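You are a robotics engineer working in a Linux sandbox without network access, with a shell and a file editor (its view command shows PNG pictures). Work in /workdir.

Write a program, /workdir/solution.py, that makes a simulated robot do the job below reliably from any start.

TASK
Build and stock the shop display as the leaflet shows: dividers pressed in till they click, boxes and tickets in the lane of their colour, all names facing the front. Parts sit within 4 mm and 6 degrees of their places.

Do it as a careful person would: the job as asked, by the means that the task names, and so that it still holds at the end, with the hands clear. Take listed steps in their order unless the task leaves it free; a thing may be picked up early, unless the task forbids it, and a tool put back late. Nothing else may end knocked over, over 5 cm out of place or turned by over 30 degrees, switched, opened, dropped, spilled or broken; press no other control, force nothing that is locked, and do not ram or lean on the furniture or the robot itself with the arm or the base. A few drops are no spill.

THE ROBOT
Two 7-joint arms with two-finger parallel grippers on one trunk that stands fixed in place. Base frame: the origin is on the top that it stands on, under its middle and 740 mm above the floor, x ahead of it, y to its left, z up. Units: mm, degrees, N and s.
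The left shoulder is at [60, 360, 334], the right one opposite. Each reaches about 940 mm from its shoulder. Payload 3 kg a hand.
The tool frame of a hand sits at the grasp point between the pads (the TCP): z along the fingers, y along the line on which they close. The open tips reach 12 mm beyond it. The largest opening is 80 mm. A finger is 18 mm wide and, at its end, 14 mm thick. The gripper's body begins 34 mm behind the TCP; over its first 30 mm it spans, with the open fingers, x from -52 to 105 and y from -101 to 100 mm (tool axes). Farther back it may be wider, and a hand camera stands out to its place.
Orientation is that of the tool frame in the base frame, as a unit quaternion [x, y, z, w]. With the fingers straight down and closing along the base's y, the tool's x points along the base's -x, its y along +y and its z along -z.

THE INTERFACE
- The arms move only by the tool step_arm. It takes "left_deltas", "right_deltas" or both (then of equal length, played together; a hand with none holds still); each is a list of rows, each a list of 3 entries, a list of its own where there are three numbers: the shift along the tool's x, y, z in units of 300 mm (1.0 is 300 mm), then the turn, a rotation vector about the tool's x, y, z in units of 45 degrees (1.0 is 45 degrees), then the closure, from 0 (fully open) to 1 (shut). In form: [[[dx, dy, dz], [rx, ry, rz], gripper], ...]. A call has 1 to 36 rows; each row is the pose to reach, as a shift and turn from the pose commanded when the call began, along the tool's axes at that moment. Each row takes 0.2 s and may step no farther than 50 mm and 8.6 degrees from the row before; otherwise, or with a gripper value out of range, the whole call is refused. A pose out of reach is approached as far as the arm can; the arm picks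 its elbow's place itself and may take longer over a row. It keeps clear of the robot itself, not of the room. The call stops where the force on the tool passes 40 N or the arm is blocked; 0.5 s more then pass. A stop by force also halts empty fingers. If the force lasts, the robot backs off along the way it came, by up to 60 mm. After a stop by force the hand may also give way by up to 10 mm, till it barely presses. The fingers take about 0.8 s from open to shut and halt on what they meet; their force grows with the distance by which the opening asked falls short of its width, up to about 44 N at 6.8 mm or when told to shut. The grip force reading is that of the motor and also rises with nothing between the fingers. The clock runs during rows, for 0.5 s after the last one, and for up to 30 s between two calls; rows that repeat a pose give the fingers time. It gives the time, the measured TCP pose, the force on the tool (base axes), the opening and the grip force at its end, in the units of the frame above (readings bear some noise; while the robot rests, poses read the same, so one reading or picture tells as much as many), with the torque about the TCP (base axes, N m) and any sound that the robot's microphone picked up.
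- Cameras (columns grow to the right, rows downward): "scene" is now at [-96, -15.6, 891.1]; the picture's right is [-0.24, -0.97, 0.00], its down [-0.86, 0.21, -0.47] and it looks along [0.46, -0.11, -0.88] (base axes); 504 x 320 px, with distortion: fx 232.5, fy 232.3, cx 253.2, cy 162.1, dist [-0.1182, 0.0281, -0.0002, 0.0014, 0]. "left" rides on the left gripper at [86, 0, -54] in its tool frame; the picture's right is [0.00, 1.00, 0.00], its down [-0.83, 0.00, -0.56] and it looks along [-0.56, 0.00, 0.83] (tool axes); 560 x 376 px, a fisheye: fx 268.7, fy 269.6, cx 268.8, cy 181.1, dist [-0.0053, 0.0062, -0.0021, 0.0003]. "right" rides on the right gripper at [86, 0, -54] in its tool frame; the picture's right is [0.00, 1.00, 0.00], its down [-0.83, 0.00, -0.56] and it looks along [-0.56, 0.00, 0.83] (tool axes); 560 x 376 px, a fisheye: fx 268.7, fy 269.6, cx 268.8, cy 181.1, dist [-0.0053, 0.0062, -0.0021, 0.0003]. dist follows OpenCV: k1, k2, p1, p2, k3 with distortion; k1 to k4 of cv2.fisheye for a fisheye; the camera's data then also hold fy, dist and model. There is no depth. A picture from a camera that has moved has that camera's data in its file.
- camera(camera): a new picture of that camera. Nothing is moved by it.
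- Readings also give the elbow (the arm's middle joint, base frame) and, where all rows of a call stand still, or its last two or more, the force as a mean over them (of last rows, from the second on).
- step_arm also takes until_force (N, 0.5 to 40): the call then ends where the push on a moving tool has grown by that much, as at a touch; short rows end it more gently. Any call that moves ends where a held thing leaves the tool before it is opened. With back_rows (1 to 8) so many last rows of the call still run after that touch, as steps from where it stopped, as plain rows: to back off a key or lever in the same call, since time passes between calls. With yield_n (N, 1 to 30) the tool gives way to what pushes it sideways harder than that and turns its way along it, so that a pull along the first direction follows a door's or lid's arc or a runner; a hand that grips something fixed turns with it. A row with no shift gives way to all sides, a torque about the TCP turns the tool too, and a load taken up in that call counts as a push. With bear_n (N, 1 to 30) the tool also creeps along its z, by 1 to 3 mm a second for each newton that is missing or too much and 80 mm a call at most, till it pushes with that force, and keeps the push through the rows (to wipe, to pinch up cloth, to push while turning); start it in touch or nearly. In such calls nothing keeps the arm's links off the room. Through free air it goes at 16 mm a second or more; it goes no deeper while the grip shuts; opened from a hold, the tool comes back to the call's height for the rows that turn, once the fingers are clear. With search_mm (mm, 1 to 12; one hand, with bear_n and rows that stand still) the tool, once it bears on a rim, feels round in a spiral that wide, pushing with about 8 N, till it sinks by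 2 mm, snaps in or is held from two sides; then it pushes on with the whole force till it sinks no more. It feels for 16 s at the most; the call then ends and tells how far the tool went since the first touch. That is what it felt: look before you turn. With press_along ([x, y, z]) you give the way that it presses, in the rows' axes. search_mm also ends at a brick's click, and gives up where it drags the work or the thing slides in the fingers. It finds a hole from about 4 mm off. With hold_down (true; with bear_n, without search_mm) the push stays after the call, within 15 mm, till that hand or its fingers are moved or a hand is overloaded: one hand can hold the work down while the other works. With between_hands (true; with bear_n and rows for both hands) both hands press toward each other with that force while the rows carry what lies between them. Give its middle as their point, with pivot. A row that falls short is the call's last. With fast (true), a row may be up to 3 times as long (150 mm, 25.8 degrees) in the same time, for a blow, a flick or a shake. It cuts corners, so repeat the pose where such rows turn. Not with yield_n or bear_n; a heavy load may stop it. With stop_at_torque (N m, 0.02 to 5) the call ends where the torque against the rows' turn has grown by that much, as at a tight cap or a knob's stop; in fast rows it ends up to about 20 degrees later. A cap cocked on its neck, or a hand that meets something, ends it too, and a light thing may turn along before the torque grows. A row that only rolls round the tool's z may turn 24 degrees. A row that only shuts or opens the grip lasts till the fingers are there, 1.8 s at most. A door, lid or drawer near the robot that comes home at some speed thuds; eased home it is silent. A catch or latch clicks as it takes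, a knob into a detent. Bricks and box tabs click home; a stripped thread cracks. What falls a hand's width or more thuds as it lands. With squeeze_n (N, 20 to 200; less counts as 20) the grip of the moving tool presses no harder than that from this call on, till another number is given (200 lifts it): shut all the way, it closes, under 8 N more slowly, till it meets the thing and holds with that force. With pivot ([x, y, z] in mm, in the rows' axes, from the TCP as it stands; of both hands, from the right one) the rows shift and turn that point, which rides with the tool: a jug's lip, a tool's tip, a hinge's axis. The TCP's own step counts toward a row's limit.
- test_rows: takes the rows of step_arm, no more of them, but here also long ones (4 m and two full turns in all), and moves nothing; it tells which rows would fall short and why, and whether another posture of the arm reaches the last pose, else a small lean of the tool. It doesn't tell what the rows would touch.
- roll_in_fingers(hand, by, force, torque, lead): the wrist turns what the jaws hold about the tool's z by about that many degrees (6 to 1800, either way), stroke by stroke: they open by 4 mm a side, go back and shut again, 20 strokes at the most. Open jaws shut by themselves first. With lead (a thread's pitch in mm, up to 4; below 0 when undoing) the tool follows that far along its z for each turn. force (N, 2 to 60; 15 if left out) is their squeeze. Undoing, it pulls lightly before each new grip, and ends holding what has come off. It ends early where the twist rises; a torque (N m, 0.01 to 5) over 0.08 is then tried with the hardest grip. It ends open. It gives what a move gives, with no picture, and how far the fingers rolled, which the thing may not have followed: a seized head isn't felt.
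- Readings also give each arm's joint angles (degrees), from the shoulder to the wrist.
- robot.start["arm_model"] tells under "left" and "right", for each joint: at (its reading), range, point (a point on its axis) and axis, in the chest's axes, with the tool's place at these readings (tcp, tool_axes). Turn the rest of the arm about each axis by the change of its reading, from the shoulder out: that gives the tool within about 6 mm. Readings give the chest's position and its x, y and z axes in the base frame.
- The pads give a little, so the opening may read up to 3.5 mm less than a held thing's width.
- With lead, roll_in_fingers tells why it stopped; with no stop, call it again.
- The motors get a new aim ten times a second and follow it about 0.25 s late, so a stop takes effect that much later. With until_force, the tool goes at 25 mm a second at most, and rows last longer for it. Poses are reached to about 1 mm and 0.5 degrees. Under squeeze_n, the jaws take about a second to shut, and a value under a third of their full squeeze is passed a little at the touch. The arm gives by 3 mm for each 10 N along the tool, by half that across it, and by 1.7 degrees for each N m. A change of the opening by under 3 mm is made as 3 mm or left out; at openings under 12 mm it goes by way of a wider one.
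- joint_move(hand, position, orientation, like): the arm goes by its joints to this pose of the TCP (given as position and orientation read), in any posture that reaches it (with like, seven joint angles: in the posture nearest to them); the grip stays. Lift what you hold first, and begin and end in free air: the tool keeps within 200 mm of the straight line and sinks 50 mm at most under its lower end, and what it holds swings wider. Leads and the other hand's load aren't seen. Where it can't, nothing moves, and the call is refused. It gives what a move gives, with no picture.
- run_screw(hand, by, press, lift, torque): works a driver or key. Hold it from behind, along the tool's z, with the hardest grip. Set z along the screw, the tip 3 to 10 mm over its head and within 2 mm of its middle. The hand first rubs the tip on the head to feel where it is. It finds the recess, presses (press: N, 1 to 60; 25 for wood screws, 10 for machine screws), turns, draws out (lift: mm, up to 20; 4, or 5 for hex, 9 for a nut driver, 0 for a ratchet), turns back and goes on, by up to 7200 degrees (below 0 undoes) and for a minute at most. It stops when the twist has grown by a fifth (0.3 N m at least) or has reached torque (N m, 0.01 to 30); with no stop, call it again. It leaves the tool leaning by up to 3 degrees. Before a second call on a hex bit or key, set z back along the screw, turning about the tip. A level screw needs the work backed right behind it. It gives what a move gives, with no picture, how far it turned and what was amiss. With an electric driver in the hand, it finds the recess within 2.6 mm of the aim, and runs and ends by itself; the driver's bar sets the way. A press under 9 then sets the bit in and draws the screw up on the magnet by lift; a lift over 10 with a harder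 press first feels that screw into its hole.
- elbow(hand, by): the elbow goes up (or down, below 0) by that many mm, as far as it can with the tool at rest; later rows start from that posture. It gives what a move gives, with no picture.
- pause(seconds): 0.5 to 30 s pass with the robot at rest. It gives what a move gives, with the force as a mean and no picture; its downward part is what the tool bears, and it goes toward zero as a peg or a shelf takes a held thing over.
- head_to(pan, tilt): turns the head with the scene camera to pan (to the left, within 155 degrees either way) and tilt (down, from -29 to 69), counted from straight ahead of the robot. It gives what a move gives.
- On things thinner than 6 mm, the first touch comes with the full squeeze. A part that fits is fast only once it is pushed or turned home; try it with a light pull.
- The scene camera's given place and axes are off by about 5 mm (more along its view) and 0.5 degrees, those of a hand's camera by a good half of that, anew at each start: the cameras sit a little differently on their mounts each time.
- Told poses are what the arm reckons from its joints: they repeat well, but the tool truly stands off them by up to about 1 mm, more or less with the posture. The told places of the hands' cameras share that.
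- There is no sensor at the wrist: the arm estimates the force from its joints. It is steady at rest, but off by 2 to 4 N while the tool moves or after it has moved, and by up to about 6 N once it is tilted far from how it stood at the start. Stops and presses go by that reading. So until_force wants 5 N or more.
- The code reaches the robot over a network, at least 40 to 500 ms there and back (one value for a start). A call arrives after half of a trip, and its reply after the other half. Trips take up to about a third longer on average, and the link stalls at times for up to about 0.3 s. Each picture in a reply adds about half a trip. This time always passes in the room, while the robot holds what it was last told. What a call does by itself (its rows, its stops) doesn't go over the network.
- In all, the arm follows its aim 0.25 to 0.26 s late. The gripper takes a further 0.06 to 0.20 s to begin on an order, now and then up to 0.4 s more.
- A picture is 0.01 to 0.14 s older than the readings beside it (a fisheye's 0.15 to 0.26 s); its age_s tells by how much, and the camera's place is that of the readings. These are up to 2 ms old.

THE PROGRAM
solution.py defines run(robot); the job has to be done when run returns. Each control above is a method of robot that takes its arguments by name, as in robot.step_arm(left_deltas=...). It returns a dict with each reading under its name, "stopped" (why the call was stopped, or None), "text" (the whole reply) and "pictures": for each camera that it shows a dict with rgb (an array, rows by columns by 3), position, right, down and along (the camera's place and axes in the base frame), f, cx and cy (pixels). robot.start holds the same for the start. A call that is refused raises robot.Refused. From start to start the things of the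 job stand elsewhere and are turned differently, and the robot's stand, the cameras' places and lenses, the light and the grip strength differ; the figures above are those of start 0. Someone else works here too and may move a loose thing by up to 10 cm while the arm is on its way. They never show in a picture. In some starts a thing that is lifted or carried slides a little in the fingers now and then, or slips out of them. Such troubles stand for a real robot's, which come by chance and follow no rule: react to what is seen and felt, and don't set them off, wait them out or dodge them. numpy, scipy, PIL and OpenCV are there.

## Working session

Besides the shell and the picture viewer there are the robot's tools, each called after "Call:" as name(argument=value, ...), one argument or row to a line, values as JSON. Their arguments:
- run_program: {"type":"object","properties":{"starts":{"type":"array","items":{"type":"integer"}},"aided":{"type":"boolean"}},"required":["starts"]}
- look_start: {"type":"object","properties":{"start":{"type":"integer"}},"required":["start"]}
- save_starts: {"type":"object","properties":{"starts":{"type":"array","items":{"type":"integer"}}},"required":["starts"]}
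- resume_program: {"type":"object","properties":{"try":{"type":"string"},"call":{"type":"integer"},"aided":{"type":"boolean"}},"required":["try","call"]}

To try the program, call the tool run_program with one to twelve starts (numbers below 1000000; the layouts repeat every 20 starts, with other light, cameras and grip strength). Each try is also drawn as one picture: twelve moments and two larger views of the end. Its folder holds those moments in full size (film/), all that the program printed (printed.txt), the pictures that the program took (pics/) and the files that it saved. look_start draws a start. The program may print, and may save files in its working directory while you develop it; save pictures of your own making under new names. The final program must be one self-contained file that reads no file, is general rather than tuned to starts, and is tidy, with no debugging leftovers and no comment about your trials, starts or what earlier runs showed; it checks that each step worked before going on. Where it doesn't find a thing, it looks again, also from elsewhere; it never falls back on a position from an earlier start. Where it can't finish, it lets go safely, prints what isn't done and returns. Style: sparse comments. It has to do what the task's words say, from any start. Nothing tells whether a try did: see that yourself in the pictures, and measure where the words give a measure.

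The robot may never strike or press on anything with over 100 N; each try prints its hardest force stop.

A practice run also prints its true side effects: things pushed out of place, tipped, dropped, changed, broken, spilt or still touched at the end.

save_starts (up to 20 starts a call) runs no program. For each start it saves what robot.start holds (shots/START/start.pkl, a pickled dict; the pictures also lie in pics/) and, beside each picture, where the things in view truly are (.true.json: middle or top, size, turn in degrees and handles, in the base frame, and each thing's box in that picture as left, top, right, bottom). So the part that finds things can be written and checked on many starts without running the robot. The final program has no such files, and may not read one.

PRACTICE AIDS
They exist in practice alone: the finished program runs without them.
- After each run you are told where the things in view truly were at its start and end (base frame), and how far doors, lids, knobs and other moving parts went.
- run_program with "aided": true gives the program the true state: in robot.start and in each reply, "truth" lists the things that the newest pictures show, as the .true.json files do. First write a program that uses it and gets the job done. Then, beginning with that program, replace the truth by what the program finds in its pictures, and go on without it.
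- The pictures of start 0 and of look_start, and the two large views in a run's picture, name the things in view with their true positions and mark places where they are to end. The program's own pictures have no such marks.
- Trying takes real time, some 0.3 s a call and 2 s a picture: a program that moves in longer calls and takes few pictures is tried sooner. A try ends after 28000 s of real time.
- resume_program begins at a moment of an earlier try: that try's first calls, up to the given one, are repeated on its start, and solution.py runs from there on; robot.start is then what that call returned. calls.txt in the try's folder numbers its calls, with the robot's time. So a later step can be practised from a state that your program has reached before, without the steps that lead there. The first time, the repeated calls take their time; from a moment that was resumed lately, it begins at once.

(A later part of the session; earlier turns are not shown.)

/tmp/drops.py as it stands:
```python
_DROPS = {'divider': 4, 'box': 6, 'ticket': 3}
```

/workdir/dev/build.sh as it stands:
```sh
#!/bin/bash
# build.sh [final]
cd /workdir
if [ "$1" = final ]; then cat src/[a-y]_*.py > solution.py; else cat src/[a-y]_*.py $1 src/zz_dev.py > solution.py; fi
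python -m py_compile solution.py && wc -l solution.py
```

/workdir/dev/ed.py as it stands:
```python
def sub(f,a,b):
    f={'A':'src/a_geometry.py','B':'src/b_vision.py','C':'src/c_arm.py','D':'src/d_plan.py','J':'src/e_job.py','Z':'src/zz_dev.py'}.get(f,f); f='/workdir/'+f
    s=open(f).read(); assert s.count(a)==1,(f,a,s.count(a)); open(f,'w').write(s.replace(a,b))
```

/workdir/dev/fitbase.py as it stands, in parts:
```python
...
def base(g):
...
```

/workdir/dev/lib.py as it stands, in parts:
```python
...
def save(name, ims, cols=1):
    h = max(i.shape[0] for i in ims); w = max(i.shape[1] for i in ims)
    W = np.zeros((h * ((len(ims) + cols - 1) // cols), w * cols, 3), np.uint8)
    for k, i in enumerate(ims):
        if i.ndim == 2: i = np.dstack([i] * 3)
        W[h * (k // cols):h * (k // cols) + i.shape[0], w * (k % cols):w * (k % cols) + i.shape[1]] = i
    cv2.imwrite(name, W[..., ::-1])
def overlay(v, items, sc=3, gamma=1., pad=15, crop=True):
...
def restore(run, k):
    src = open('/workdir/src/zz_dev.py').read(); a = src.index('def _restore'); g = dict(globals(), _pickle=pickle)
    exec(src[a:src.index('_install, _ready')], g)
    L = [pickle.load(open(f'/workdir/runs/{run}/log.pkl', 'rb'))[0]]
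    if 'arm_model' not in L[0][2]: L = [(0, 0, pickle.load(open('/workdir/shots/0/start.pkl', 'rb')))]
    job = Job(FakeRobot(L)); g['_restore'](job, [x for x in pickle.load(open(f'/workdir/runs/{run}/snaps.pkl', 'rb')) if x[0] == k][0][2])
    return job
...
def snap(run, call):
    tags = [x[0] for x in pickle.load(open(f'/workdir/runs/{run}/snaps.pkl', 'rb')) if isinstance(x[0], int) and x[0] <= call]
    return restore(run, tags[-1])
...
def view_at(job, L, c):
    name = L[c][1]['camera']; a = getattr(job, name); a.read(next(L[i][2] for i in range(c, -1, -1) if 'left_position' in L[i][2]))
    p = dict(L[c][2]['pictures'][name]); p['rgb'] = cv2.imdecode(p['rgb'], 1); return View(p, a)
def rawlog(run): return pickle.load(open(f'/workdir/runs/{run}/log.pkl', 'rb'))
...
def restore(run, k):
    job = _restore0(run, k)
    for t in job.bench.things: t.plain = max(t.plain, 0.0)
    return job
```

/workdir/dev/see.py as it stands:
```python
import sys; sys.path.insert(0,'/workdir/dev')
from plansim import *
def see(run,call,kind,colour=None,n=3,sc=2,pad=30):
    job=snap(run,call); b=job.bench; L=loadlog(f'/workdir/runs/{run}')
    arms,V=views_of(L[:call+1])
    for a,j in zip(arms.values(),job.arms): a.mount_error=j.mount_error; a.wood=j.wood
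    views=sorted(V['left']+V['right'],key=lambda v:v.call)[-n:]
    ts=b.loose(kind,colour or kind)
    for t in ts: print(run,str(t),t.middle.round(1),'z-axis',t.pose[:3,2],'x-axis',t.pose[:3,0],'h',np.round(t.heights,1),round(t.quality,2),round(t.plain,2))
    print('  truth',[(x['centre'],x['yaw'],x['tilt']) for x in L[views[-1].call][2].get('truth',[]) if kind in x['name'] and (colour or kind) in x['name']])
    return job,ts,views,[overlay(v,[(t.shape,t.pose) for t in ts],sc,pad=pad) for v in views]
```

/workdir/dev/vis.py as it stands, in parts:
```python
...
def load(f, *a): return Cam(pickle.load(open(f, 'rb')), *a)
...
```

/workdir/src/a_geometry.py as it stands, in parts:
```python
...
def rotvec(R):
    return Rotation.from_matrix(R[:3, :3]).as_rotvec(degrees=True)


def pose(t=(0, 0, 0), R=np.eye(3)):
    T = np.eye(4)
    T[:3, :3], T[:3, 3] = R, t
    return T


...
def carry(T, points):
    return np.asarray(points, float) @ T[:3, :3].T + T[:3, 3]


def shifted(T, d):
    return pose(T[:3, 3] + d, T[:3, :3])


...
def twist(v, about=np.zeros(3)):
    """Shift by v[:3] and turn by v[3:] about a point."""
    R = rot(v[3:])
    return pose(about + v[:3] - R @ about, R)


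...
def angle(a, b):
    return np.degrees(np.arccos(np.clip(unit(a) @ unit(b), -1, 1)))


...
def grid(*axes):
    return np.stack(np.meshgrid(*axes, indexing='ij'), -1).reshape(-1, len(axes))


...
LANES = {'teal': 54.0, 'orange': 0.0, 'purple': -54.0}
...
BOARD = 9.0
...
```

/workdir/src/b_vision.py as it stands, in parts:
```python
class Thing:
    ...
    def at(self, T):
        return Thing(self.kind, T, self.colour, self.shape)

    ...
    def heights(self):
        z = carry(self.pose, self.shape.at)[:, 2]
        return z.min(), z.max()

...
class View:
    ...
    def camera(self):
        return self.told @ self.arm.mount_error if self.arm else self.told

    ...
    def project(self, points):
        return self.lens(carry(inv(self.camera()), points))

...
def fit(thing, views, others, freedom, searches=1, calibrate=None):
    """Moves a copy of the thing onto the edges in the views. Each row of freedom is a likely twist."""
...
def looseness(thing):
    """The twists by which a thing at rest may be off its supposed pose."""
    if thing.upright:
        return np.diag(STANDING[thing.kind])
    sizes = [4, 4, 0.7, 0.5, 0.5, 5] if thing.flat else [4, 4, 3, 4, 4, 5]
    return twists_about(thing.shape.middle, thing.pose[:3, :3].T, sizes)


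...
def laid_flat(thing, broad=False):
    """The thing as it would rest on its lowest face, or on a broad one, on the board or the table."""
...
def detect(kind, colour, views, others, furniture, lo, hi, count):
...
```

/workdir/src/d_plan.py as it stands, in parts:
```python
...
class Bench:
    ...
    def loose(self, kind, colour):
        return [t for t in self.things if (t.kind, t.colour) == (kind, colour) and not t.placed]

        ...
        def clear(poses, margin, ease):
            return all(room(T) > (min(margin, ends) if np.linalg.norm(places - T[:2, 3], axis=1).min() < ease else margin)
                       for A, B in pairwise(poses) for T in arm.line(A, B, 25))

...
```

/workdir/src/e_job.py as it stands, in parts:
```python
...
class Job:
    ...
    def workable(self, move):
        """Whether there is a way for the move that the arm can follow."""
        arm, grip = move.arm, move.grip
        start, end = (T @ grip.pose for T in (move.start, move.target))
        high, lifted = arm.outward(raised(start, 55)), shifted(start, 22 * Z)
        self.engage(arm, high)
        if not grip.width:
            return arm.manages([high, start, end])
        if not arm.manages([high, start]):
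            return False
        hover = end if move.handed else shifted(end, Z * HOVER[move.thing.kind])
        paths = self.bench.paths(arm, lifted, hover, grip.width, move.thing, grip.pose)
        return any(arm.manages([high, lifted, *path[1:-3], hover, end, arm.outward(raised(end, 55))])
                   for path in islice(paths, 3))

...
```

```bash
cd /workdir && grep -n "stock" runs/034_start101/notes.txt | head -2 | cut -c1-900; cat > /tmp/a2.py <<'EOF'
import sys; sys.path.insert(0,'/workdir/dev')
from see import *
run='034_start101'
job=snap(run,495); b=job.bench; L=rawlog(run)
t=b.loose('ticket','teal')[0]; print(t.pose, rotvec(t.pose))
calls=[i for i,(n,k,r) in enumerate(L) if n=='camera' and k['camera']!='scene']
ims=[]
for c in [c for c in calls if c<45][:7]+[508]:
    v=view_at(job,L,c); 
    uv=v.project(t.middle); print(c,L[c][1],uv.round(),np.linalg.norm(v.camera()[:3,3]-t.middle).round())
    if 20<uv[0]<540 and 20<uv[1]<356: ims.append(overlay(v,[(t.shape,t.pose)],5 if c<100 else 4,pad=14))
save('/tmp/o.png',ims,4)
EOF
python /tmp/a2.py
```

```text
2:[31] stock [('teal box', array([288., 350.,  45.]), 5, 0.91, 0.25), ('teal box', array([390., 180.,  45.]), -10, 0.78, 0.44), ('orange box', array([388., 350.,  46.]), 0, 0.91, 0.61), ('orange box', array([289., 265.,  45.]), 70, 0.78, 0.81), ('purple box', array([389., 265.,  46.]), 15, 0.91, 0.63), ('purple box', array([289., 179.,  45.]), -8, 0.76, 0.46), ('teal ticket', array([200., 269.,  26.]), 1, 0.72, 0.79), ('orange ticket', array([204., 188.,  28.]), 0, 0.68, 0.88), ('purple ticket', array([203., 349.,  28.]), 0, 0.7, 0.86)]
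5:[63] stock [('panel', array([ 412., -260.,   88.]), 0, 0.64, 0.51), ('divider', array([ 235., -345.,   43.]), 0, 0.82, 0.76), ('divider', array([ 236., -176.,   44.]), 0, 0.7, 0.97), ('divider', array([ 236., -232.,   44.]), 0, 0.7, 0.86), ('divider', array([ 236., -289.,   44.]), 0, 0.67, 0.79), ('rail', array([ 327., -371.,   26.]), -167, 0.73, 0.54)]
[[  0.98  -0.01   0.19 196.14]
 [  0.01   1.     0.02 268.06]
 [ -0.19  -0.02   0.98   7.11]
 [  0.     0.     0.     1.  ]] [-1.35 11.2   0.63]
9 {'camera': 'left'} [508.  78.] 352.0
12 {'camera': 'left'} [ 106. -149.] 254.0
15 {'camera': 'left'} [ 59. 260.] 379.0
21 {'camera': 'left'} [186. 220.] 348.0
24 {'camera': 'left'} [302. 255.] 357.0
28 {'camera': 'left'} [229.  64.] 270.0
31 {'camera': 'left'} [379.  96.] 269.0
508 {'camera': 'right'} [273. 180.] 142.0
```

View /tmp/o.png

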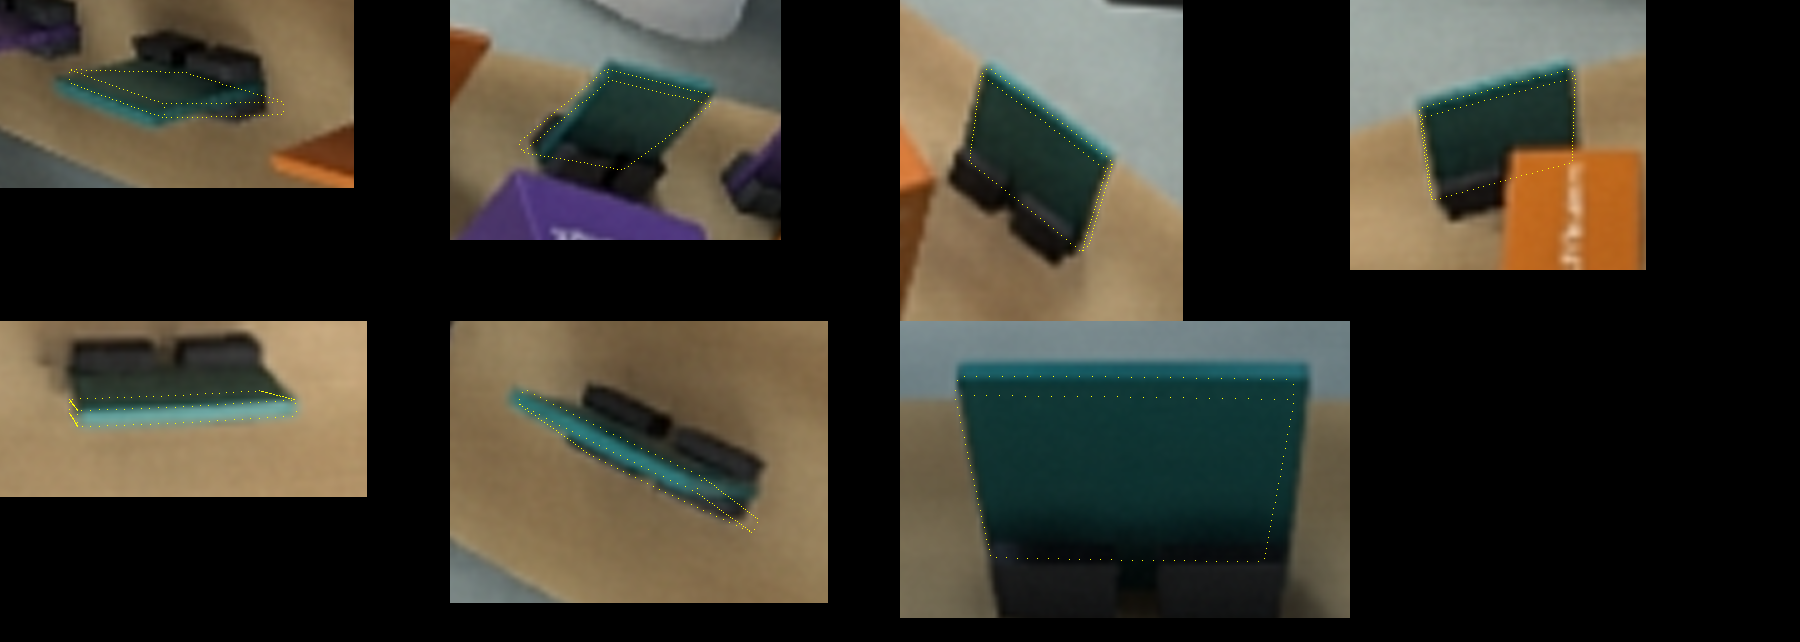

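```bash
cd /workdir && cat > dev/tickets.py <<'EOF'
"""Re-detects the tickets in the left survey of recorded runs."""
import sys; sys.path.insert(0,'/workdir/dev')
from see import *
import os
for d in sorted(glob.glob('/workdir/runs/03[0345]_*')):
    run=os.path.basename(d)
    if len(sys.argv)>1 and not any(a in run for a in sys.argv[1:]): continue
    L=rawlog(run); 
    if 'truth' not in L[0][2]: continue
    job=restore(run,[x[0] for x in pickle.load(open(d+'/snaps.pkl','rb')) if isinstance(x[0],int)][0]); b=job.bench
    cs=[i for i,(n,k,r) in enumerate(L[:45]) if n=='camera' and k['camera']=='left']
    views=[view_at(job,L,c) for c in cs[:1]+cs[3:]]
    tr={t['name']:t for c in cs for t in L[c][2]['truth']}
    others=[b.base]+[t for t in b.things if t.kind=='box']
    co=carry(b.base.pose,grid([-170,210],[-110,470],[0]))
    s=run
    for col in LANES:
        f=detect('ticket',col,views,others,b.fixed+b.furniture[:1],co.min(0),co.max(0),1)
        t=f[0]; s+=f"  {(t.middle-tr[col+' price ticket']['centre']).round(1)} l{angle(t.pose[:3,2],Z):.0f} q{t.quality:.2f}"
    print(s,flush=True)
EOF
time python dev/tickets.py 034 033
```

```text
033_start71  [0.1 0.9 0.5] l0 q0.66  [0.1 0.7 0.3] l0 q0.77  [0.1 0.3 0.5] l0 q0.77
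033_start76  [-0.2  1.2  0.2] l0 q0.54  [-0.4  1.2 -0. ] l0 q0.65  [-0.1 -0.1  0.3] l0 q0.53
033_start80  [0.  1.4 0.2] l0 q0.71  [-0.   1.   0.1] l0 q0.78  [ 2.6  0.6 -0.2] l8 q0.84
033_start81  [-0.  -0.1  0.4] l0 q0.60  [ 0.1 -1.4 -0.1] l0 q0.64  [-0.4 -0.3  0.3] l0 q0.68
033_start82  [-0.1 -1.3  0.1] l0 q0.62  [ 0.  -2.3  0. ] l0 q0.62  [-0.5 -1.9  0. ] l0 q0.69
033_start83  [ 0.5  1.1 -0.4] l0 q0.90  [0.4 0.9 0.4] l0 q0.80  [ 0.7  0.6 -0.4] l0 q0.91
033_start84  [-0.3  0.   0.5] l0 q0.80  [-0.2 -0.3  0.7] l0 q0.80  [-0.5 -0.2 -0.6] l0 q0.96
033_start87  [ 1.1  2.2 -0.6] l0 q0.66  [ 0.6  2.7 -0.7] l0 q0.69  [0.4 1.1 0.5] l0 q0.60
034_start100  [0.2 0.3 0.3] l0 q0.68  [-0.   0.1  0.3] l0 q0.77  [ 0.3 -0.7  0.5] l0 q0.63
034_start101  [ 2.9 -0.7  0.1] l8 q0.63  [ 0.6 -2.  -0.4] l0 q0.69  [-0.1 -1.2  0.1] l0 q0.70
034_start102  [-0.8  1.3  0.4] l0 q0.59  [-1.   1.2  0. ] l0 q0.68  [-0.9  0.3  0.5] l0 q0.65
034_start103  [-0.1  0.9 -0.8] l0 q0.65  [-0.7  1.4 -0.1] l0 q0.68  [-0.6 -0.3  0.2] l0 q0.54
034_start107  [ 0.2  2.4 -0.5] l0 q0.60  [-0.4  3.1 -0.9] l0 q0.68  [-0.6  1.1  0.3] l0 q0.60
034_start116  [ 0.  -1.1  0.3] l0 q0.65  [-0.3 -1.9  3.2] l10 q0.62  [-0.3 -1.4  0.4] l0 q0.71
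real	1m43.302s
user	2m23.344s
sys	0m1.854s
```

```bash
cd /workdir && cat > /tmp/e1.py <<'EOF'
import sys; sys.path.insert(0,'/workdir/dev')
from ed import sub
sub('B', """        clipped = thing.kind == 'ticket' and thing.upright and T[2, 3] < BOARD + 3
        k = np.flatnonzero(facing.any(0) & (shape.at[:, 2] > (13 if clipped else -1)))
""", """        clipped = thing.kind == 'ticket' and abs(T[2, 0]) < 0.3 and thing.heights[0] < BOARD + 5
        k = np.flatnonzero(facing.any(0) & (carry(T, shape.at)[:, 2] > (BOARD + 13 if clipped else -np.inf)))
""")
sub('B', """    if kind == 'ticket' and guess.upright:
        leaning""", """    if kind == 'ticket' and guess.upright and guess.handled:
        leaning""")
sub('B', """    best, *rest = sorted(fits, key=lambda t: -t.evidence)
    if kind == 'ticket' and guess.upright and guess.handled:
        leaning = max((fit(best.at(best.pose @ twist(np.r_[0, 0, 0, lean * Y], 25 * Z)), views, others, looseness(best))
                       for lean in (8, -8)), key=lambda t: t.evidence)
        best = leaning if leaning.evidence > 1.15 * best.evidence else best
    flat = laid_flat(best)
    if not guess.upright and np.linalg.norm(flat.middle - best.middle) < 4 and np.abs(best.pose[2, :3]).max() > 0.99:
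        flat = fit(flat, views, others, looseness(flat) / 2)
        best = flat if flat.evidence > 0.85 * best.evidence else best
""", """    best, *rest = sorted(fits, key=lambda t: -t.evidence)
    if kind == 'ticket' and guess.upright and handled:
        leaning = max((fit(best.at(best.pose @ twist(np.r_[0, 0, 0, lean * Y], 25 * Z)), views, others, looseness(best))
                       for lean in (8, -8)), key=lambda t: t.evidence)
        best = leaning if leaning.evidence > 1.15 * best.evidence else best
    flat = laid_flat(best)
    on_edge = kind == 'ticket' and np.abs(best.pose[2, 1:3]).max() > 0.96
    if (not guess.upright and np.linalg.norm(flat.middle - best.middle) < 5
            and (on_edge or np.abs(best.pose[2, :3]).max() > 0.99)):
        flat = fit(flat, views, others, looseness(flat) / 2)
        best = flat if on_edge or flat.evidence > 0.85 * best.evidence else best
""")
sub('B', """    kind = guess.kind
    if guess.upright and abs""", """    kind, handled = guess.kind, guess.handled
    if guess.upright and abs""")
EOF
python /tmp/e1.py; time python dev/tickets.py 034 033_start80 030
```

```text
030_start60  [-0.   1.8  0.1] l0 q0.75  [-0.1  1.9  0.3] l0 q0.78  [ 0.2  1.  -0.4] l0 q0.88
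030_start61  [ 0.6  2.5 -0. ] l0 q0.55  [ 1.3  1.6 -0.1] l0 q0.51  [ 1.1  1.9 -0.5] l0 q0.57
030_start63  [ 0.  -0.4  0.7] l90 q0.60  [ 0.1 -1.1 -0.2] l0 q0.52  [ 1.  -0.7  0.7] l90 q0.57
030_start64  [ 0.3  1.4 -0.1] l0 q0.63  [ 0.2  1.3 -0.2] l0 q0.80  [0.2 0.7 0.1] l0 q0.67
030_start65  [-0.4  1.6 -0.5] l0 q0.82  [-0.5  1.5 -0.5] l0 q0.86  [-0.1  0.8  0.2] l0 q0.79
030_start66  [-0.5  0.1  0.4] l0 q0.65  [-0.5  0.   0.2] l0 q0.71  [-0.4 -0.5  0.5] l0 q0.68
030_start68  [ 0.6  0.1 -0. ] l0 q0.86  [ 0.6 -0.3  0.6] l0 q0.82  [ 0.7 -0.6 -0. ] l0 q0.85
030_start69  [-0.7  0.1  0.2] l0 q0.58  [-0.8  0.5 -0.1] l0 q0.64  [-0.5 -0.9  0.2] l0 q0.63
033_start80  [0.  1.4 0.2] l0 q0.72  [-0.   1.   0.1] l0 q0.78  [0.1 0.6 0.4] l0 q0.75
034_start100  [0.2 0.3 0.3] l0 q0.69  [-0.   0.1  0.3] l0 q0.76  [ 0.3 -0.7  0.5] l0 q0.63
034_start101  [ 0.1 -1.   0.1] l0 q0.57  [ 0.6 -2.  -0.4] l0 q0.69  [-0.1 -1.2  0.1] l0 q0.70
034_start102  [-0.8  1.3  0.4] l0 q0.59  [-1.   1.2  0. ] l0 q0.68  [-0.8  0.4  0.5] l0 q0.66
034_start103  [-0.1  0.9 -0.8] l0 q0.66  [-0.7  1.4 -0.1] l0 q0.68  [-0.6 -0.3  0.2] l0 q0.54
034_start107  [ 0.2  2.4 -0.5] l0 q0.60  [-0.4  3.1 -0.9] l0 q0.68  [-0.6  1.1  0.3] l0 q0.60
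034_start116  [ 0.  -1.1  0.3] l0 q0.65  [ 0.4 -1.9  0. ] l0 q0.59  [-0.4 -1.4  0.4] l0 q0.71
real	1m31.616s
user	2m1.440s
sys	0m1.934s
```

```bash
cd /workdir && grep -n -B14 -A12 "does not go in" runs/034_start100/notes.txt | cut -c1-260; grep -h "STOP" runs/034*/notes.txt | cut -c1-250; grep -c "" runs/034*/notes.txt; grep -h "WIDE\|REFUSED" runs/034*/notes.txt | cut -c1-200 | head
```

```text
123-[357] hold teal box ([-0.1, 1.9, 2.9], [-0.0, 0.0, -0.0], 0.59, 21) ([-0.2, 2.0, -16.4], [1.0, 0.0, -0.0], 0.66, 35)
124-[357] base [ 0.08 -0.09  0.08] [-0.01  0.1   0.16] 0.88 124
125-[359] lower box True 15.8 [-0.5  0.8 -1.3] 
126-[360] lower box True 16.1 [ 0.6  0.9 -1.4] 
127-[362] held teal box <err [ 0.2  0.8 14.4] yaw -0 tilt 0>
128-[362] hold teal box ([-0.1, 1.8, 3.2], [-1.0, 0.0, -0.0], 0.65, 29) ([-0.2, 1.8, -16.1], [0.0, 0.0, -0.0], 0.71, 39)
129-[362] base [ 0.13 -0.17 -0.11] [-0.02  0.1   0.15] 0.87 125
130-[364] lower box True 15.8 [-0.2 -1.  -1.7] 
131-[365] lower box True 15.4 [ 0.7  0.  -2.2] 
132-[367] held teal box <err [-0.3  0.1 14.4] yaw 0 tilt 0>
133-[367] hold teal box ([-0.2, 2.0, 2.9], [1.0, 0.0, -0.0], 0.59, 20) ([-0.2, 2.0, -15.9], [1.0, 0.0, -0.0], 0.71, 40)
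134-[367] base [ 0.09 -0.34  0.2 ] [-0.02  0.1   0.18] 0.85 121
135-[369] lower box True 44.5 [1.7 0.3 1.3] 
136-[370] lower box True 44.5 [-0.1  0.8  0.9] 
137:[371] TROUBLE the teal box does not go in
138-[376] held teal box <err [-0.6  1.3 15.2] yaw 0 tilt 1>
139-[376] hold teal box ([0.0, 1.4, -0.3], [0.0, 0.0, 0.0], 0.6, 22) ([0.0, 1.4, -0.3], [0.0, 0.0, 0.0], 0.6, 22)
140-[378] STOP stopped in row 2 (right hand): the force on the tool passed its limit at 40 N (the readings are from after the stop); the commanded pose is now the measured one
141-[378] lower box True 15.3 [-1.  -0.4 -1.2] 
142-[379] lower box True 15.2 [-1.4  0.  -0.9] 
143-[394] track [0.34 0.25 0.  ] [ 0.   -0.    0.07] 0.8120241646533554 494.8704980623517
144-[411] stock [('teal box', array([288., 301.,  45.]), 6, 0.9, 0.32), ('teal ticket', array([203., 220.,  28.]), 0, 0.7, 0.54), ('orange ticket', array([203., 140.,  28.]), 0, 0.76, 0.86), ('purple ticket', array([203., 299.,  28.]), 0, 0.62, 0.83)]
145-[411] STEP ('box', 'teal', (20.3, 54.0, 44.5)) 2
146-[421] front teal box 0.3199610048861272 0.7661812816072926 0.8320091113918294 [ 0.02  0.2  -0.02] <err [-0.2 -0.5  0. ] yaw 0 tilt 0>
147-[428] plan [('teal box', 'right', [0.0, 0.0, 63.0], 46, [324.0, 15.0, 53.0])] 10
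148-[431] pick teal box right [ 0.  0. 63.] [0. 0. 6.] moved [ 0.56  1.19 -0.47] [-0.09 -0.39 -0.13] 0.96 129 <err [ 0.4  0.7 -0.4] yaw 0 tilt 0>
149-[434] grasp teal box right 46 44.4 [0.7 1.  1.7] <err [ 0.4  0.7 -0.4] yaw 0 tilt 0>
[251] STOP stopped in row 8 (left hand): the held thing left the tool; the commanded pose is now the measured one
[378] STOP stopped in row 2 (right hand): the force on the tool passed its limit at 40 N (the readings are from after the stop); the commanded pose is now the measured one
[268] STOP stopped in row 4 (left hand): the held thing left the tool; the commanded pose is now the measured one
runs/034_start100/notes.txt:231
runs/034_start101/notes.txt:225
runs/034_start102/notes.txt:184
runs/034_start103/notes.txt:170
runs/034_start107/notes.txt:193
runs/034_start116/notes.txt:165
[56] WIDE [-45.0, -474.1, 620.8] [31.5, -40.1, -30.8, 163.2, -35.2, 54.2, -92.1]
[612] WIDE [214.0, -458.8, 605.0] [-55.3, 39.8, 121.8, 139.8, -36.0, 67.9, -75.7]
[56] WIDE [-19.9, -476.2, 627.8] [38.9, -37.6, -29.0, 161.5, -32.5, 54.6, -85.6]
[186] WIDE [49.1, -472.0, 641.1] [57.5, -29.7, -38.1, 170.4, -16.0, 43.8, -128.1]
[56] WIDE [-48.0, -476.0, 620.0] [31.5, -40.7, -31.1, 163.5, -35.5, 54.2, -92.1]
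[56] WIDE [-61.1, -462.1, 619.9] [23.8, -40.5, -32.2, 163.2, -36.0, 53.1, -100.3]
[538] WIDE [60.0, -478.1, 639.1] [67.0, -31.8, -33.8, 167.4, -23.9, 43.0, -102.2]
[539] WIDE [61.9, -480.0, 638.0] [68.0, -32.1, -35.0, 167.1, -24.9, 43.6, -108.2]
[516] WIDE [196.9, -453.0, 615.0] [-58.6, 36.5, 123.9, 139.8, -32.3, 66.1, -85.0]
[416] WIDE [307.1, -467.0, 518.9] [-39.5, 60.7, 114.6, 136.8, -52.7, 83.7, -63.5]
```

```bash
cd /workdir && cat dev/slips.py | head -30; for p in 024 026 030 033 034; do python dev/slips.py $p 2>&1 | tail -22 | cut -c1-200; done
```

```text
import pickle,sys,glob,os,numpy as np
for d in sorted(sum([glob.glob(f'/workdir/runs/{p}*') for p in sys.argv[1:]],[])):
    if not os.path.exists(d+'/log.pkl'): continue
    L=pickle.load(open(d+'/log.pkl','rb')); picks=0; t0=0
    for i,(n,k,r) in enumerate(L):
        if 'squeeze_n' in k: picks+=1; t0=r['time']; s='left' if 'left_deltas' in k else 'right'; p0=np.array(r[s+'_position']); w=r[s+'_grip_width']
        if 'left the tool' in (r.get('stopped') or ''):
            p=np.array(r[s+'_position']); out=''
            for m,kk,rr in L[i+1:i+40]:
                if m=='camera' and 'truth' in rr:
                    c=[(t['name'],t['centre'],t['tilt']) for t in rr['truth'] if np.linalg.norm(np.array(t['centre'])[:2]-p[:2])<130 and (t['tilt']>6)]
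                    if c: out=c; break
            print(d.split('/')[-1],i,'pick',picks,'w',w,'dt',round(r['time']-t0,1),'t',r['time'],'from',p0,'moved',(p-p0).round(),out)
024_start23 120 pick 5 w 3.2 dt 1.4 t 249.1 from [ 398.6 -200.6   42.4] moved [ 0.  0. 22.] 
024_start23 276 pick 14 w 4.0 dt 4.2 t 578.0 from [ 404.5 -370.5  154.7] moved [  0.  -1. 119.] 
024_start26 143 pick 7 w 25.4 dt 3.4 t 253.3 from [338.4  80.1  73. ] moved [ -3. -78.  90.] 
024_start29 395 pick 16 w 39.6 dt 33.2 t 675.2 from [251.3 269.1  42.4] moved [  6. -79.  -4.] [('teal price ticket', [283.0, 190.0, 11.0], 90)]
024_start31 337 pick 10 w 25.5 dt 2.9 t 561.4 from [437.8 114.4  71. ] moved [ -0.  -4. 100.] [('purple cotton bud box', [386.0, 98.0, 22.0], 90)]
030_start65 195 pick 8 w 25.4 dt 1.7 t 402.5 from [287.7 131.1  73.1] moved [ 0.  0. 22.] 
030_start65 216 pick 9 w 25.4 dt 4.6 t 440.7 from [287.3 215.9  73.3] moved [ -2. -79.  98.] 
030_start65 388 pick 16 w 3.8 dt 1.5 t 778.9 from [ 402.7 -395.1  156.3] moved [-0.  1. 22.] 
030_start65 481 pick 19 w 39.9 dt 3.8 t 963.1 from [203.9 219.7  42.5] moved [  0. -41.  36.] 
033_start76 433 pick 15 w 25.5 dt 3.7 t 681.5 from [338.  300.1  71.1] moved [ 11. -90. 137.] 
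033_start76 597 pick 21 w 39.1 dt 3.9 t 949.1 from [247.  219.7  52.5] moved [  22. -125.  116.] [('purple price ticket', [257.0, 124.0, 23.0], 90)]
033_start80 114 pick 2 w 4.0 dt 29.5 t 186.4 from [ 257.  -281.1   62.8] moved [ 67. 271.  74.] 
033_start80 1344 pick 21 w 4.0 dt 3.7 t 1920.2 from [ 298.1 -194.6   63.7] moved [  8.  20. 103.] [('lane divider', [274.0, -188.0, 21.0], 90)]
033_start80 2138 pick 31 w 25.4 dt 1.5 t 3009.7 from [389.3 129.7  73.2] moved [-0.  1. 21.] 
033_start80 3740 pick 52 w 39.5 dt 7.9 t 5579.4 from [201.9 220.1  43. ] moved [141.   0.  36.] [('teal price ticket', [356.0, 204.0, 11.0], 90)]
033_start82 305 pick 8 w 45.1 dt 4.5 t 551.9 from [407.5 209.1  72.7] moved [-27. -97. 106.] [('purple cotton bud box', [360.0, 178.0, 22.0], 90)]
033_start83 418 pick 15 w 39.1 dt 6.5 t 836.6 from [208.   91.7  53. ] moved [ 17. -69. 116.] [('orange price ticket', [187.0, 43.0, 29.0], 90)]
034_start100 251 pick 9 w 25.3 dt 4.2 t 445.1 from [288.  214.6  72.5] moved [ -3. -82. 113.] [('orange plaster box', [258.0, 124.0, 22.0], 90)]
034_start101 268 pick 10 w 25.4 dt 2.6 t 439.0 from [388.1 179.   72.3] moved [  0.   0. 115.] [('teal floss box', [338.0, 189.0, 22.0], 90)]
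```

```bash
cd /workdir && cat > /tmp/e1.py <<'EOF'
import sys; sys.path.insert(0,'/workdir/dev')
from ed import sub
sub('J', "'box': (25, 15)", "'box': (25, 21)")
sub('D', """        for (margin, ease), via, heights in product(((12, 0), (4, 0), (4, 80)), detours, (over, under)):
            for height in heights:""", """        # A load may slide down in the fingers, so it first gets more room below.
        tiers = [(12, 0, 18)] * bool(load) + [(12, 0, 0), (4, 0, 0), (4, 80, 0)]
        for (margin, ease, sag), via, heights in product(tiers, detours, (over, under)):
            for height in heights:""")
sub('D', """                if (clear(across, margin, ease) and clear([start, across[0]], margin, np.inf)
                        and clear([across[-1], goal], margin, np.inf)):""", """                if (all(clear([shifted(T, -Z * dip) for T in across], margin, ease) for dip in {0, sag})
                        and clear([start, across[0]], margin, np.inf) and clear([across[-1], goal], margin, np.inf)):""")
EOF
python /tmp/e1.py; dev/build.sh /tmp/drops.py
```

```text
1921 solution.py
```

```bash
cd /workdir && sed -i 's/for path in islice(paths, 3))/for path in islice(paths, 8))/' src/e_job.py && dev/build.sh /tmp/drops.py
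```

```text
1921 solution.py
```

Call:
run_program(
  starts=[121,124,126,128,130,135],
  aided=true,
)

```text
start 121: the program ran to its end; ended at 1579 s after 894 calls; force stops 2, the hardest at 40 N; side effects: none; picture: runs/035_start121/film.png
truly, at the start (base frame, mm): front rail middle [324.0, -368.0, 26.0], turned 103.0 degrees; back panel middle [410.0, -260.0, 85.0], turned -90.0 degrees; teal floss box middle [288.0, 350.0, 45.0], turned -84.0 degrees; teal floss box middle [388.0, 180.0, 45.0], turned -100.0 degrees; teal price ticket middle [203.0, 270.0, 28.0], turned -90.0 degrees; orange plaster box middle [288.0, 265.0, 45.0], turned -20.0 degrees; orange plaster box middle [388.0, 350.0, 45.0], turned -90.0 degrees; orange price ticket middle [203.0, 190.0, 28.0], turned -90.0 degrees; purple cotton bud box middle [288.0, 180.0, 45.0], turned -98.0 degrees; purple cotton bud box middle [388.0, 265.0, 45.0], turned -76.0 degrees; purple price ticket middle [203.0, 350.0, 28.0], turned -90.0 degrees; lane divider middle [233.0, -175.0, 42.0], turned -90.0 degrees; lane divider middle [233.0, -231.0, 42.0], turned -90.0 degrees; lane divider middle [233.0, -287.0, 42.0], turned -90.0 degrees; lane divider middle [233.0, -343.0, 42.0], turned -90.0 degrees; display leaflet middle [570.0, 303.0, 133.0], turned -91.0 degrees
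truly, at the end (base frame, mm): front rail middle [258.0, 10.0, 35.0], turned -90.0 degrees; back panel middle [345.0, 10.0, 94.0], turned -90.0 degrees; teal floss box middle [325.0, 65.0, 90.0], turned -90.0 degrees; teal floss box middle [280.0, 63.0, 66.0], turned -90.0 degrees; teal price ticket middle [257.0, 64.0, 41.0], turned -90.0 degrees; orange plaster box middle [280.0, 10.0, 66.0], turned -90.0 degrees; orange plaster box middle [323.0, 9.0, 90.0], turned -90.0 degrees; orange price ticket middle [257.0, 10.0, 41.0], turned -90.0 degrees; purple cotton bud box middle [280.0, -44.0, 66.0], turned -90.0 degrees; purple cotton bud box middle [323.0, -44.0, 90.0], turned -90.0 degrees; purple price ticket middle [257.0, -44.0, 41.0], turned -90.0 degrees; lane divider middle [303.0, 91.0, 51.0], turned -90.0 degrees; lane divider middle [303.0, 37.0, 51.0], turned -90.0 degrees; lane divider middle [303.0, -17.0, 51.0], turned -90.0 degrees; lane divider middle [303.0, -71.0, 51.0], turned -90.0 degrees
Trouble with the divider: the held thing left the tool.
Trouble with the divider: stopped in row 3 (right hand): the force on the tool passed its limit at 40 N (the readings are from after the stop).
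Trouble with the divider: the left arm fell short.
Trouble with the divider: the divider is not where it was.
Trouble with the orange box: the held thing left the tool.
Trouble with the teal ticket: the held thing left the tool.
Trouble with the purple ticket: the teal ticket is not where it was.
The display is built and stocked.

start 124: the program ran to its end; ended at 442 s after 216 calls; force stops 1, the hardest at 40 N; side effects: none; picture: runs/035_start124/film.png
truly, at the start (base frame, mm): front rail middle [434.0, -260.0, 26.0], turned -96.0 degrees; back panel middle [460.0, -260.0, 85.0], turned -90.0 degrees; teal floss box middle [338.0, 350.0, 45.0], turned -84.0 degrees; teal floss box middle [438.0, 180.0, 45.0], turned -100.0 degrees; teal price ticket middle [253.0, 270.0, 28.0], turned -90.0 degrees; orange plaster box middle [338.0, 265.0, 45.0], turned -20.0 degrees; orange plaster box middle [455.0, 331.0, 45.0], turned 96.0 degrees; orange price ticket middle [253.0, 190.0, 28.0], turned -90.0 degrees; purple cotton bud box middle [338.0, 180.0, 45.0], turned -98.0 degrees; purple cotton bud box middle [438.0, 265.0, 45.0], turned -76.0 degrees; purple price ticket middle [253.0, 350.0, 28.0], turned -90.0 degrees; lane divider middle [283.0, -175.0, 42.0], turned -90.0 degrees; lane divider middle [283.0, -231.0, 42.0], turned -90.0 degrees; lane divider middle [283.0, -287.0, 42.0], turned -90.0 degrees; lane divider middle [283.0, -343.0, 42.0], turned -90.0 degrees; display leaflet middle [623.0, 340.0, 133.0], turned -90.0 degrees
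truly, at the end (base frame, mm): front rail middle [398.0, -266.0, 26.0], turned -99.0 degrees; back panel middle [423.0, -267.0, 85.0], turned -93.0 degrees; teal floss box middle [334.0, 348.0, 45.0], turned -87.0 degrees; teal floss box middle [425.0, 173.0, 45.0], turned -103.0 degrees; teal price ticket middle [245.0, 273.0, 28.0], turned -93.0 degrees; orange plaster box middle [329.0, 263.0, 45.0], turned -23.0 degrees; orange plaster box middle [450.0, 323.0, 45.0], turned 93.0 degrees; orange price ticket middle [240.0, 193.0, 28.0], turned -93.0 degrees; purple cotton bud box middle [325.0, 178.0, 45.0], turned -101.0 degrees; purple cotton bud box middle [429.0, 258.0, 45.0], turned -79.0 degrees; purple price ticket middle [249.0, 353.0, 28.0], turned -93.0 degrees; lane divider middle [335.0, 89.0, 51.0], turned -93.0 degrees; lane divider middle [332.0, 35.0, 51.0], turned -93.0 degrees; lane divider middle [264.0, -190.0, 24.0], turned -179.0 degrees; lane divider middle [326.0, -73.0, 51.0], turned -93.0 degrees
Trouble with the divider: the held thing left the tool.
Trouble with the divider: no hand can get at it.
Trouble with the divider: no hand can get at it.
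Trouble with the divider: no hand can get at it.
Stopped: too many attempts with the divider failed. Not done: divider, rail, purple box, orange box, teal box, purple box, orange box, teal box, panel, orange ticket, teal ticket, purple ticket.

start 126: the program ran to its end; ended at 1709 s after 942 calls; force stops 0; side effects: none; picture: runs/035_start126/film.png
truly, at the start (base frame, mm): front rail middle [390.0, -360.0, 26.0], turned -90.0 degrees; back panel middle [460.0, -360.0, 85.0], turned -90.0 degrees; teal floss box middle [338.0, 250.0, 45.0], turned -84.0 degrees; teal floss box middle [438.0, 80.0, 45.0], turned -100.0 degrees; teal price ticket middle [253.0, 170.0, 28.0], turned -90.0 degrees; orange plaster box middle [348.0, 154.0, 45.0], turned -66.0 degrees; orange plaster box middle [457.0, 241.0, 45.0], turned -95.0 degrees; orange price ticket middle [253.0, 90.0, 28.0], turned -90.0 degrees; purple cotton bud box middle [338.0, 80.0, 45.0], turned -98.0 degrees; purple cotton bud box middle [438.0, 165.0, 45.0], turned -76.0 degrees; purple price ticket middle [253.0, 250.0, 28.0], turned -90.0 degrees; lane divider middle [283.0, -275.0, 42.0], turned -90.0 degrees; lane divider middle [283.0, -331.0, 42.0], turned -90.0 degrees; lane divider middle [283.0, -387.0, 42.0], turned -90.0 degrees; lane divider middle [283.0, -443.0, 42.0], turned -90.0 degrees; display leaflet middle [608.0, 233.0, 133.0], turned -90.0 degrees
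truly, at the end (base frame, mm): front rail middle [308.0, -90.0, 35.0], turned -90.0 degrees; back panel middle [396.0, -90.0, 94.0], turned -90.0 degrees; teal floss box middle [374.0, -35.0, 90.0], turned -90.0 degrees; teal floss box middle [330.0, -36.0, 66.0], turned -90.0 degrees; teal price ticket middle [307.0, -36.0, 41.0], turned -90.0 degrees; orange plaster box middle [372.0, -90.0, 90.0], turned -90.0 degrees; orange plaster box middle [330.0, -89.0, 66.0], turned -90.0 degrees; orange price ticket middle [253.0, 90.0, 28.0], turned -90.0 degrees; purple cotton bud box middle [330.0, -143.0, 66.0], turned -90.0 degrees; purple cotton bud box middle [372.0, -143.0, 90.0], turned -90.0 degrees; purple price ticket middle [253.0, 249.0, 28.0], turned 90.0 degrees; lane divider middle [353.0, -9.0, 51.0], turned -90.0 degrees; lane divider middle [353.0, -117.0, 51.0], turned -90.0 degrees; lane divider middle [353.0, -171.0, 51.0], turned -90.0 degrees; lane divider middle [353.0, -63.0, 51.0], turned -90.0 degrees; display base middle [353.0, -90.0, 34.0], turned -90.0 degrees
Trouble with the divider: the held thing left the tool.
Trouble with the orange box: stopped in row 12 (left hand): the held thing left the tool.
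Trouble with the teal box: the held thing left the tool.
Trouble with the orange ticket: the teal ticket is not where it was.
Trouble with the purple ticket: the purple ticket is not where it was.
Trouble with the orange ticket: stopped in row 1 (right hand): the arm was blocked (forearm on something outside).
Trouble with the purple ticket: the orange ticket is not where it was.
Trouble with the orange ticket: no hand can get at it.
Trouble with the purple ticket: the fingers missed the purple ticket.
Trouble with the purple ticket: the fingers missed the purple ticket.
Trouble with the orange ticket: no hand can get at it.
Trouble with the purple ticket: the fingers missed the purple ticket.
Trouble with the purple ticket: the fingers missed the purple ticket.
Trouble with the orange ticket: no hand can get at it.
Trouble with the purple ticket: the held thing left the tool.
Stopped: too many attempts with the purple ticket failed. Not done: orange ticket, purple ticket.

start 128: the program ran to its end; ended at 587 s after 313 calls; force stops 0; side effects: none; picture: runs/035_start128/film.png
truly, at the start (base frame, mm): front rail middle [390.0, -260.0, 26.0], turned -90.0 degrees; back panel middle [460.0, -260.0, 85.0], turned -90.0 degrees; teal floss box middle [338.0, 350.0, 45.0], turned -84.0 degrees; teal floss box middle [456.0, 178.0, 45.0], turned 110.0 degrees; teal price ticket middle [253.0, 270.0, 28.0], turned -90.0 degrees; orange plaster box middle [338.0, 265.0, 45.0], turned -20.0 degrees; orange plaster box middle [438.0, 350.0, 45.0], turned -90.0 degrees; orange price ticket middle [253.0, 190.0, 28.0], turned -90.0 degrees; purple cotton bud box middle [351.0, 182.0, 45.0], turned 176.0 degrees; purple cotton bud box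 middle [438.0, 265.0, 45.0], turned -76.0 degrees; purple price ticket middle [253.0, 350.0, 28.0], turned -90.0 degrees; lane divider middle [283.0, -175.0, 42.0], turned -90.0 degrees; lane divider middle [283.0, -231.0, 42.0], turned -90.0 degrees; lane divider middle [283.0, -287.0, 42.0], turned -90.0 degrees; lane divider middle [283.0, -343.0, 42.0], turned -90.0 degrees; display leaflet middle [615.0, 350.0, 133.0], turned -92.0 degrees
truly, at the end (base frame, mm): front rail middle [390.0, -260.0, 26.0], turned -90.0 degrees; back panel middle [459.0, -260.0, 85.0], turned -90.0 degrees; teal floss box middle [338.0, 350.0, 45.0], turned -84.0 degrees; teal floss box middle [456.0, 178.0, 45.0], turned 110.0 degrees; teal price ticket middle [253.0, 270.0, 28.0], turned -90.0 degrees; orange plaster box middle [338.0, 265.0, 45.0], turned -20.0 degrees; orange plaster box middle [438.0, 350.0, 45.0], turned -90.0 degrees; orange price ticket middle [253.0, 190.0, 28.0], turned -90.0 degrees; purple cotton bud box middle [351.0, 182.0, 45.0], turned 176.0 degrees; purple cotton bud box middle [438.0, 265.0, 45.0], turned -76.0 degrees; purple price ticket middle [253.0, 350.0, 28.0], turned -90.0 degrees; lane divider middle [273.0, -47.0, 23.0], turned 179.0 degrees; lane divider middle [354.0, 37.0, 51.0], turned -90.0 degrees; lane divider middle [354.0, -17.0, 51.0], turned -90.0 degrees; lane divider middle [361.0, -75.0, 61.0], turned -90.0 degrees
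Trouble with the divider: the held thing left the tool.
Trouble with the divider: the divider does not click.
Trouble with the divider: no hand can get at it.
Trouble with the divider: no hand can get at it.
Trouble with the divider: no hand can get at it.
Trouble with the divider: no hand can get at it.
Trouble with the divider: no hand can get at it.
Trouble with the divider: no hand can get at it.
Stopped: too many attempts with the divider failed. Not done: divider, divider, rail, purple box, orange box, teal box, purple box, orange box, teal box, panel, orange ticket, teal ticket, purple ticket.

start 130: the program ran to its end; ended at 1231 s after 691 calls; force stops 0; side effects: none; picture: runs/035_start130/film.png
truly, at the start (base frame, mm): front rail middle [340.0, -260.0, 26.0], turned -90.0 degrees; back panel middle [410.0, -260.0, 85.0], turned -90.0 degrees; teal floss box middle [288.0, 350.0, 45.0], turned -84.0 degrees; teal floss box middle [388.0, 180.0, 45.0], turned -100.0 degrees; teal price ticket middle [203.0, 270.0, 28.0], turned -90.0 degrees; orange plaster box middle [288.0, 265.0, 45.0], turned -20.0 degrees; orange plaster box middle [370.0, 368.0, 45.0], turned 145.0 degrees; orange price ticket middle [203.0, 190.0, 28.0], turned -90.0 degrees; purple cotton bud box middle [304.0, 166.0, 45.0], turned 57.0 degrees; purple cotton bud box middle [388.0, 265.0, 45.0], turned -76.0 degrees; purple price ticket middle [203.0, 350.0, 28.0], turned -90.0 degrees; lane divider middle [233.0, -175.0, 42.0], turned -90.0 degrees; lane divider middle [233.0, -231.0, 42.0], turned -90.0 degrees; lane divider middle [233.0, -287.0, 42.0], turned -90.0 degrees; lane divider middle [233.0, -343.0, 42.0], turned -90.0 degrees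; display leaflet middle [568.0, 325.0, 133.0], turned -92.0 degrees
truly, at the end (base frame, mm): front rail middle [258.0, 10.0, 35.0], turned -90.0 degrees; back panel middle [346.0, 10.0, 94.0], turned -90.0 degrees; teal floss box middle [323.0, 64.0, 90.0], turned -90.0 degrees; teal floss box middle [281.0, 64.0, 66.0], turned -91.0 degrees; teal price ticket middle [257.0, 65.0, 41.0], turned -90.0 degrees; orange plaster box middle [281.0, 11.0, 66.0], turned -91.0 degrees; orange plaster box middle [324.0, 10.0, 90.0], turned -91.0 degrees; orange price ticket middle [258.0, 10.0, 41.0], turned -90.0 degrees; purple cotton bud box middle [279.0, -43.0, 66.0], turned -90.0 degrees; purple cotton bud box middle [322.0, -43.0, 90.0], turned -90.0 degrees; purple price ticket middle [258.0, -44.0, 41.0], turned -90.0 degrees; lane divider middle [303.0, 91.0, 51.0], turned -90.0 degrees; lane divider middle [303.0, 37.0, 51.0], turned -90.0 degrees; lane divider middle [303.0, -17.0, 51.0], turned -90.0 degrees; lane divider middle [303.0, -71.0, 51.0], turned -90.0 degrees
Trouble with the divider: the held thing left the tool.
Trouble with the purple ticket: no hand can get at it.
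Trouble with the teal ticket: no hand can get at it.
Trouble with the teal ticket: the held thing left the tool.
Trouble with the purple ticket: no hand can get at it.
The display is built and stocked.

start 135: the program ran to its end; ended at 928 s after 521 calls; force stops 0; side effects: none; picture: runs/035_start135/film.png
truly, at the start (base frame, mm): front rail middle [390.0, -410.0, 26.0], turned -90.0 degrees; back panel middle [460.0, -410.0, 85.0], turned -90.0 degrees; teal floss box middle [338.0, 200.0, 45.0], turned -84.0 degrees; teal floss box middle [435.0, 47.0, 45.0], turned 74.0 degrees; teal price ticket middle [253.0, 120.0, 28.0], turned -90.0 degrees; orange plaster box middle [338.0, 129.0, 45.0], turned -139.0 degrees; orange plaster box middle [438.0, 200.0, 45.0], turned -90.0 degrees; orange price ticket middle [253.0, 40.0, 28.0], turned -90.0 degrees; purple cotton bud box middle [338.0, 30.0, 45.0], turned -98.0 degrees; purple cotton bud box middle [438.0, 115.0, 45.0], turned -76.0 degrees; purple price ticket middle [253.0, 200.0, 28.0], turned -90.0 degrees; lane divider middle [283.0, -325.0, 42.0], turned -90.0 degrees; lane divider middle [283.0, -381.0, 42.0], turned -90.0 degrees; lane divider middle [283.0, -437.0, 42.0], turned -90.0 degrees; lane divider middle [283.0, -493.0, 42.0], turned -90.0 degrees; display leaflet middle [623.0, 190.0, 133.0], turned -90.0 degrees
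truly, at the end (base frame, mm): front rail middle [307.0, -140.0, 35.0], turned -90.0 degrees; back panel middle [459.0, -281.0, 85.0], turned -90.0 degrees; teal floss box middle [294.0, 196.0, 28.0], turned -89.0 degrees; teal floss box middle [330.0, -88.0, 66.0], turned -90.0 degrees; teal price ticket middle [253.0, 120.0, 28.0], turned -90.0 degrees; orange plaster box middle [330.0, -141.0, 66.0], turned -90.0 degrees; orange plaster box middle [373.0, -139.0, 90.0], turned -90.0 degrees; orange price ticket middle [253.0, 40.0, 28.0], turned -90.0 degrees; purple cotton bud box middle [331.0, -194.0, 66.0], turned -90.0 degrees; purple cotton bud box middle [374.0, -194.0, 90.0], turned -90.0 degrees; purple price ticket middle [253.0, 200.0, 28.0], turned -90.0 degrees; lane divider middle [353.0, -113.0, 51.0], turned -90.0 degrees; lane divider middle [353.0, -167.0, 51.0], turned -90.0 degrees; lane divider middle [353.0, -221.0, 51.0], turned -90.0 degrees; lane divider middle [353.0, -59.0, 51.0], turned -90.0 degrees; display base middle [353.0, -140.0, 34.0], turned -90.0 degrees
Trouble with the divider: the held thing left the tool.
Trouble with the teal box: the held thing left the tool.
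Trouble with the teal box: the purple ticket is not where it was.
Trouble with the teal box: the purple ticket is not where it was.
Trouble with the teal box: the purple ticket is not where it was.
Trouble with the teal box: the purple ticket is not where it was.
Trouble with the teal box: the purple ticket is not where it was.
Trouble with the teal box: the purple ticket is not where it was.
Stopped: too many attempts with the teal box failed. Not done: teal box, panel, orange ticket, teal ticket, purple ticket.
```

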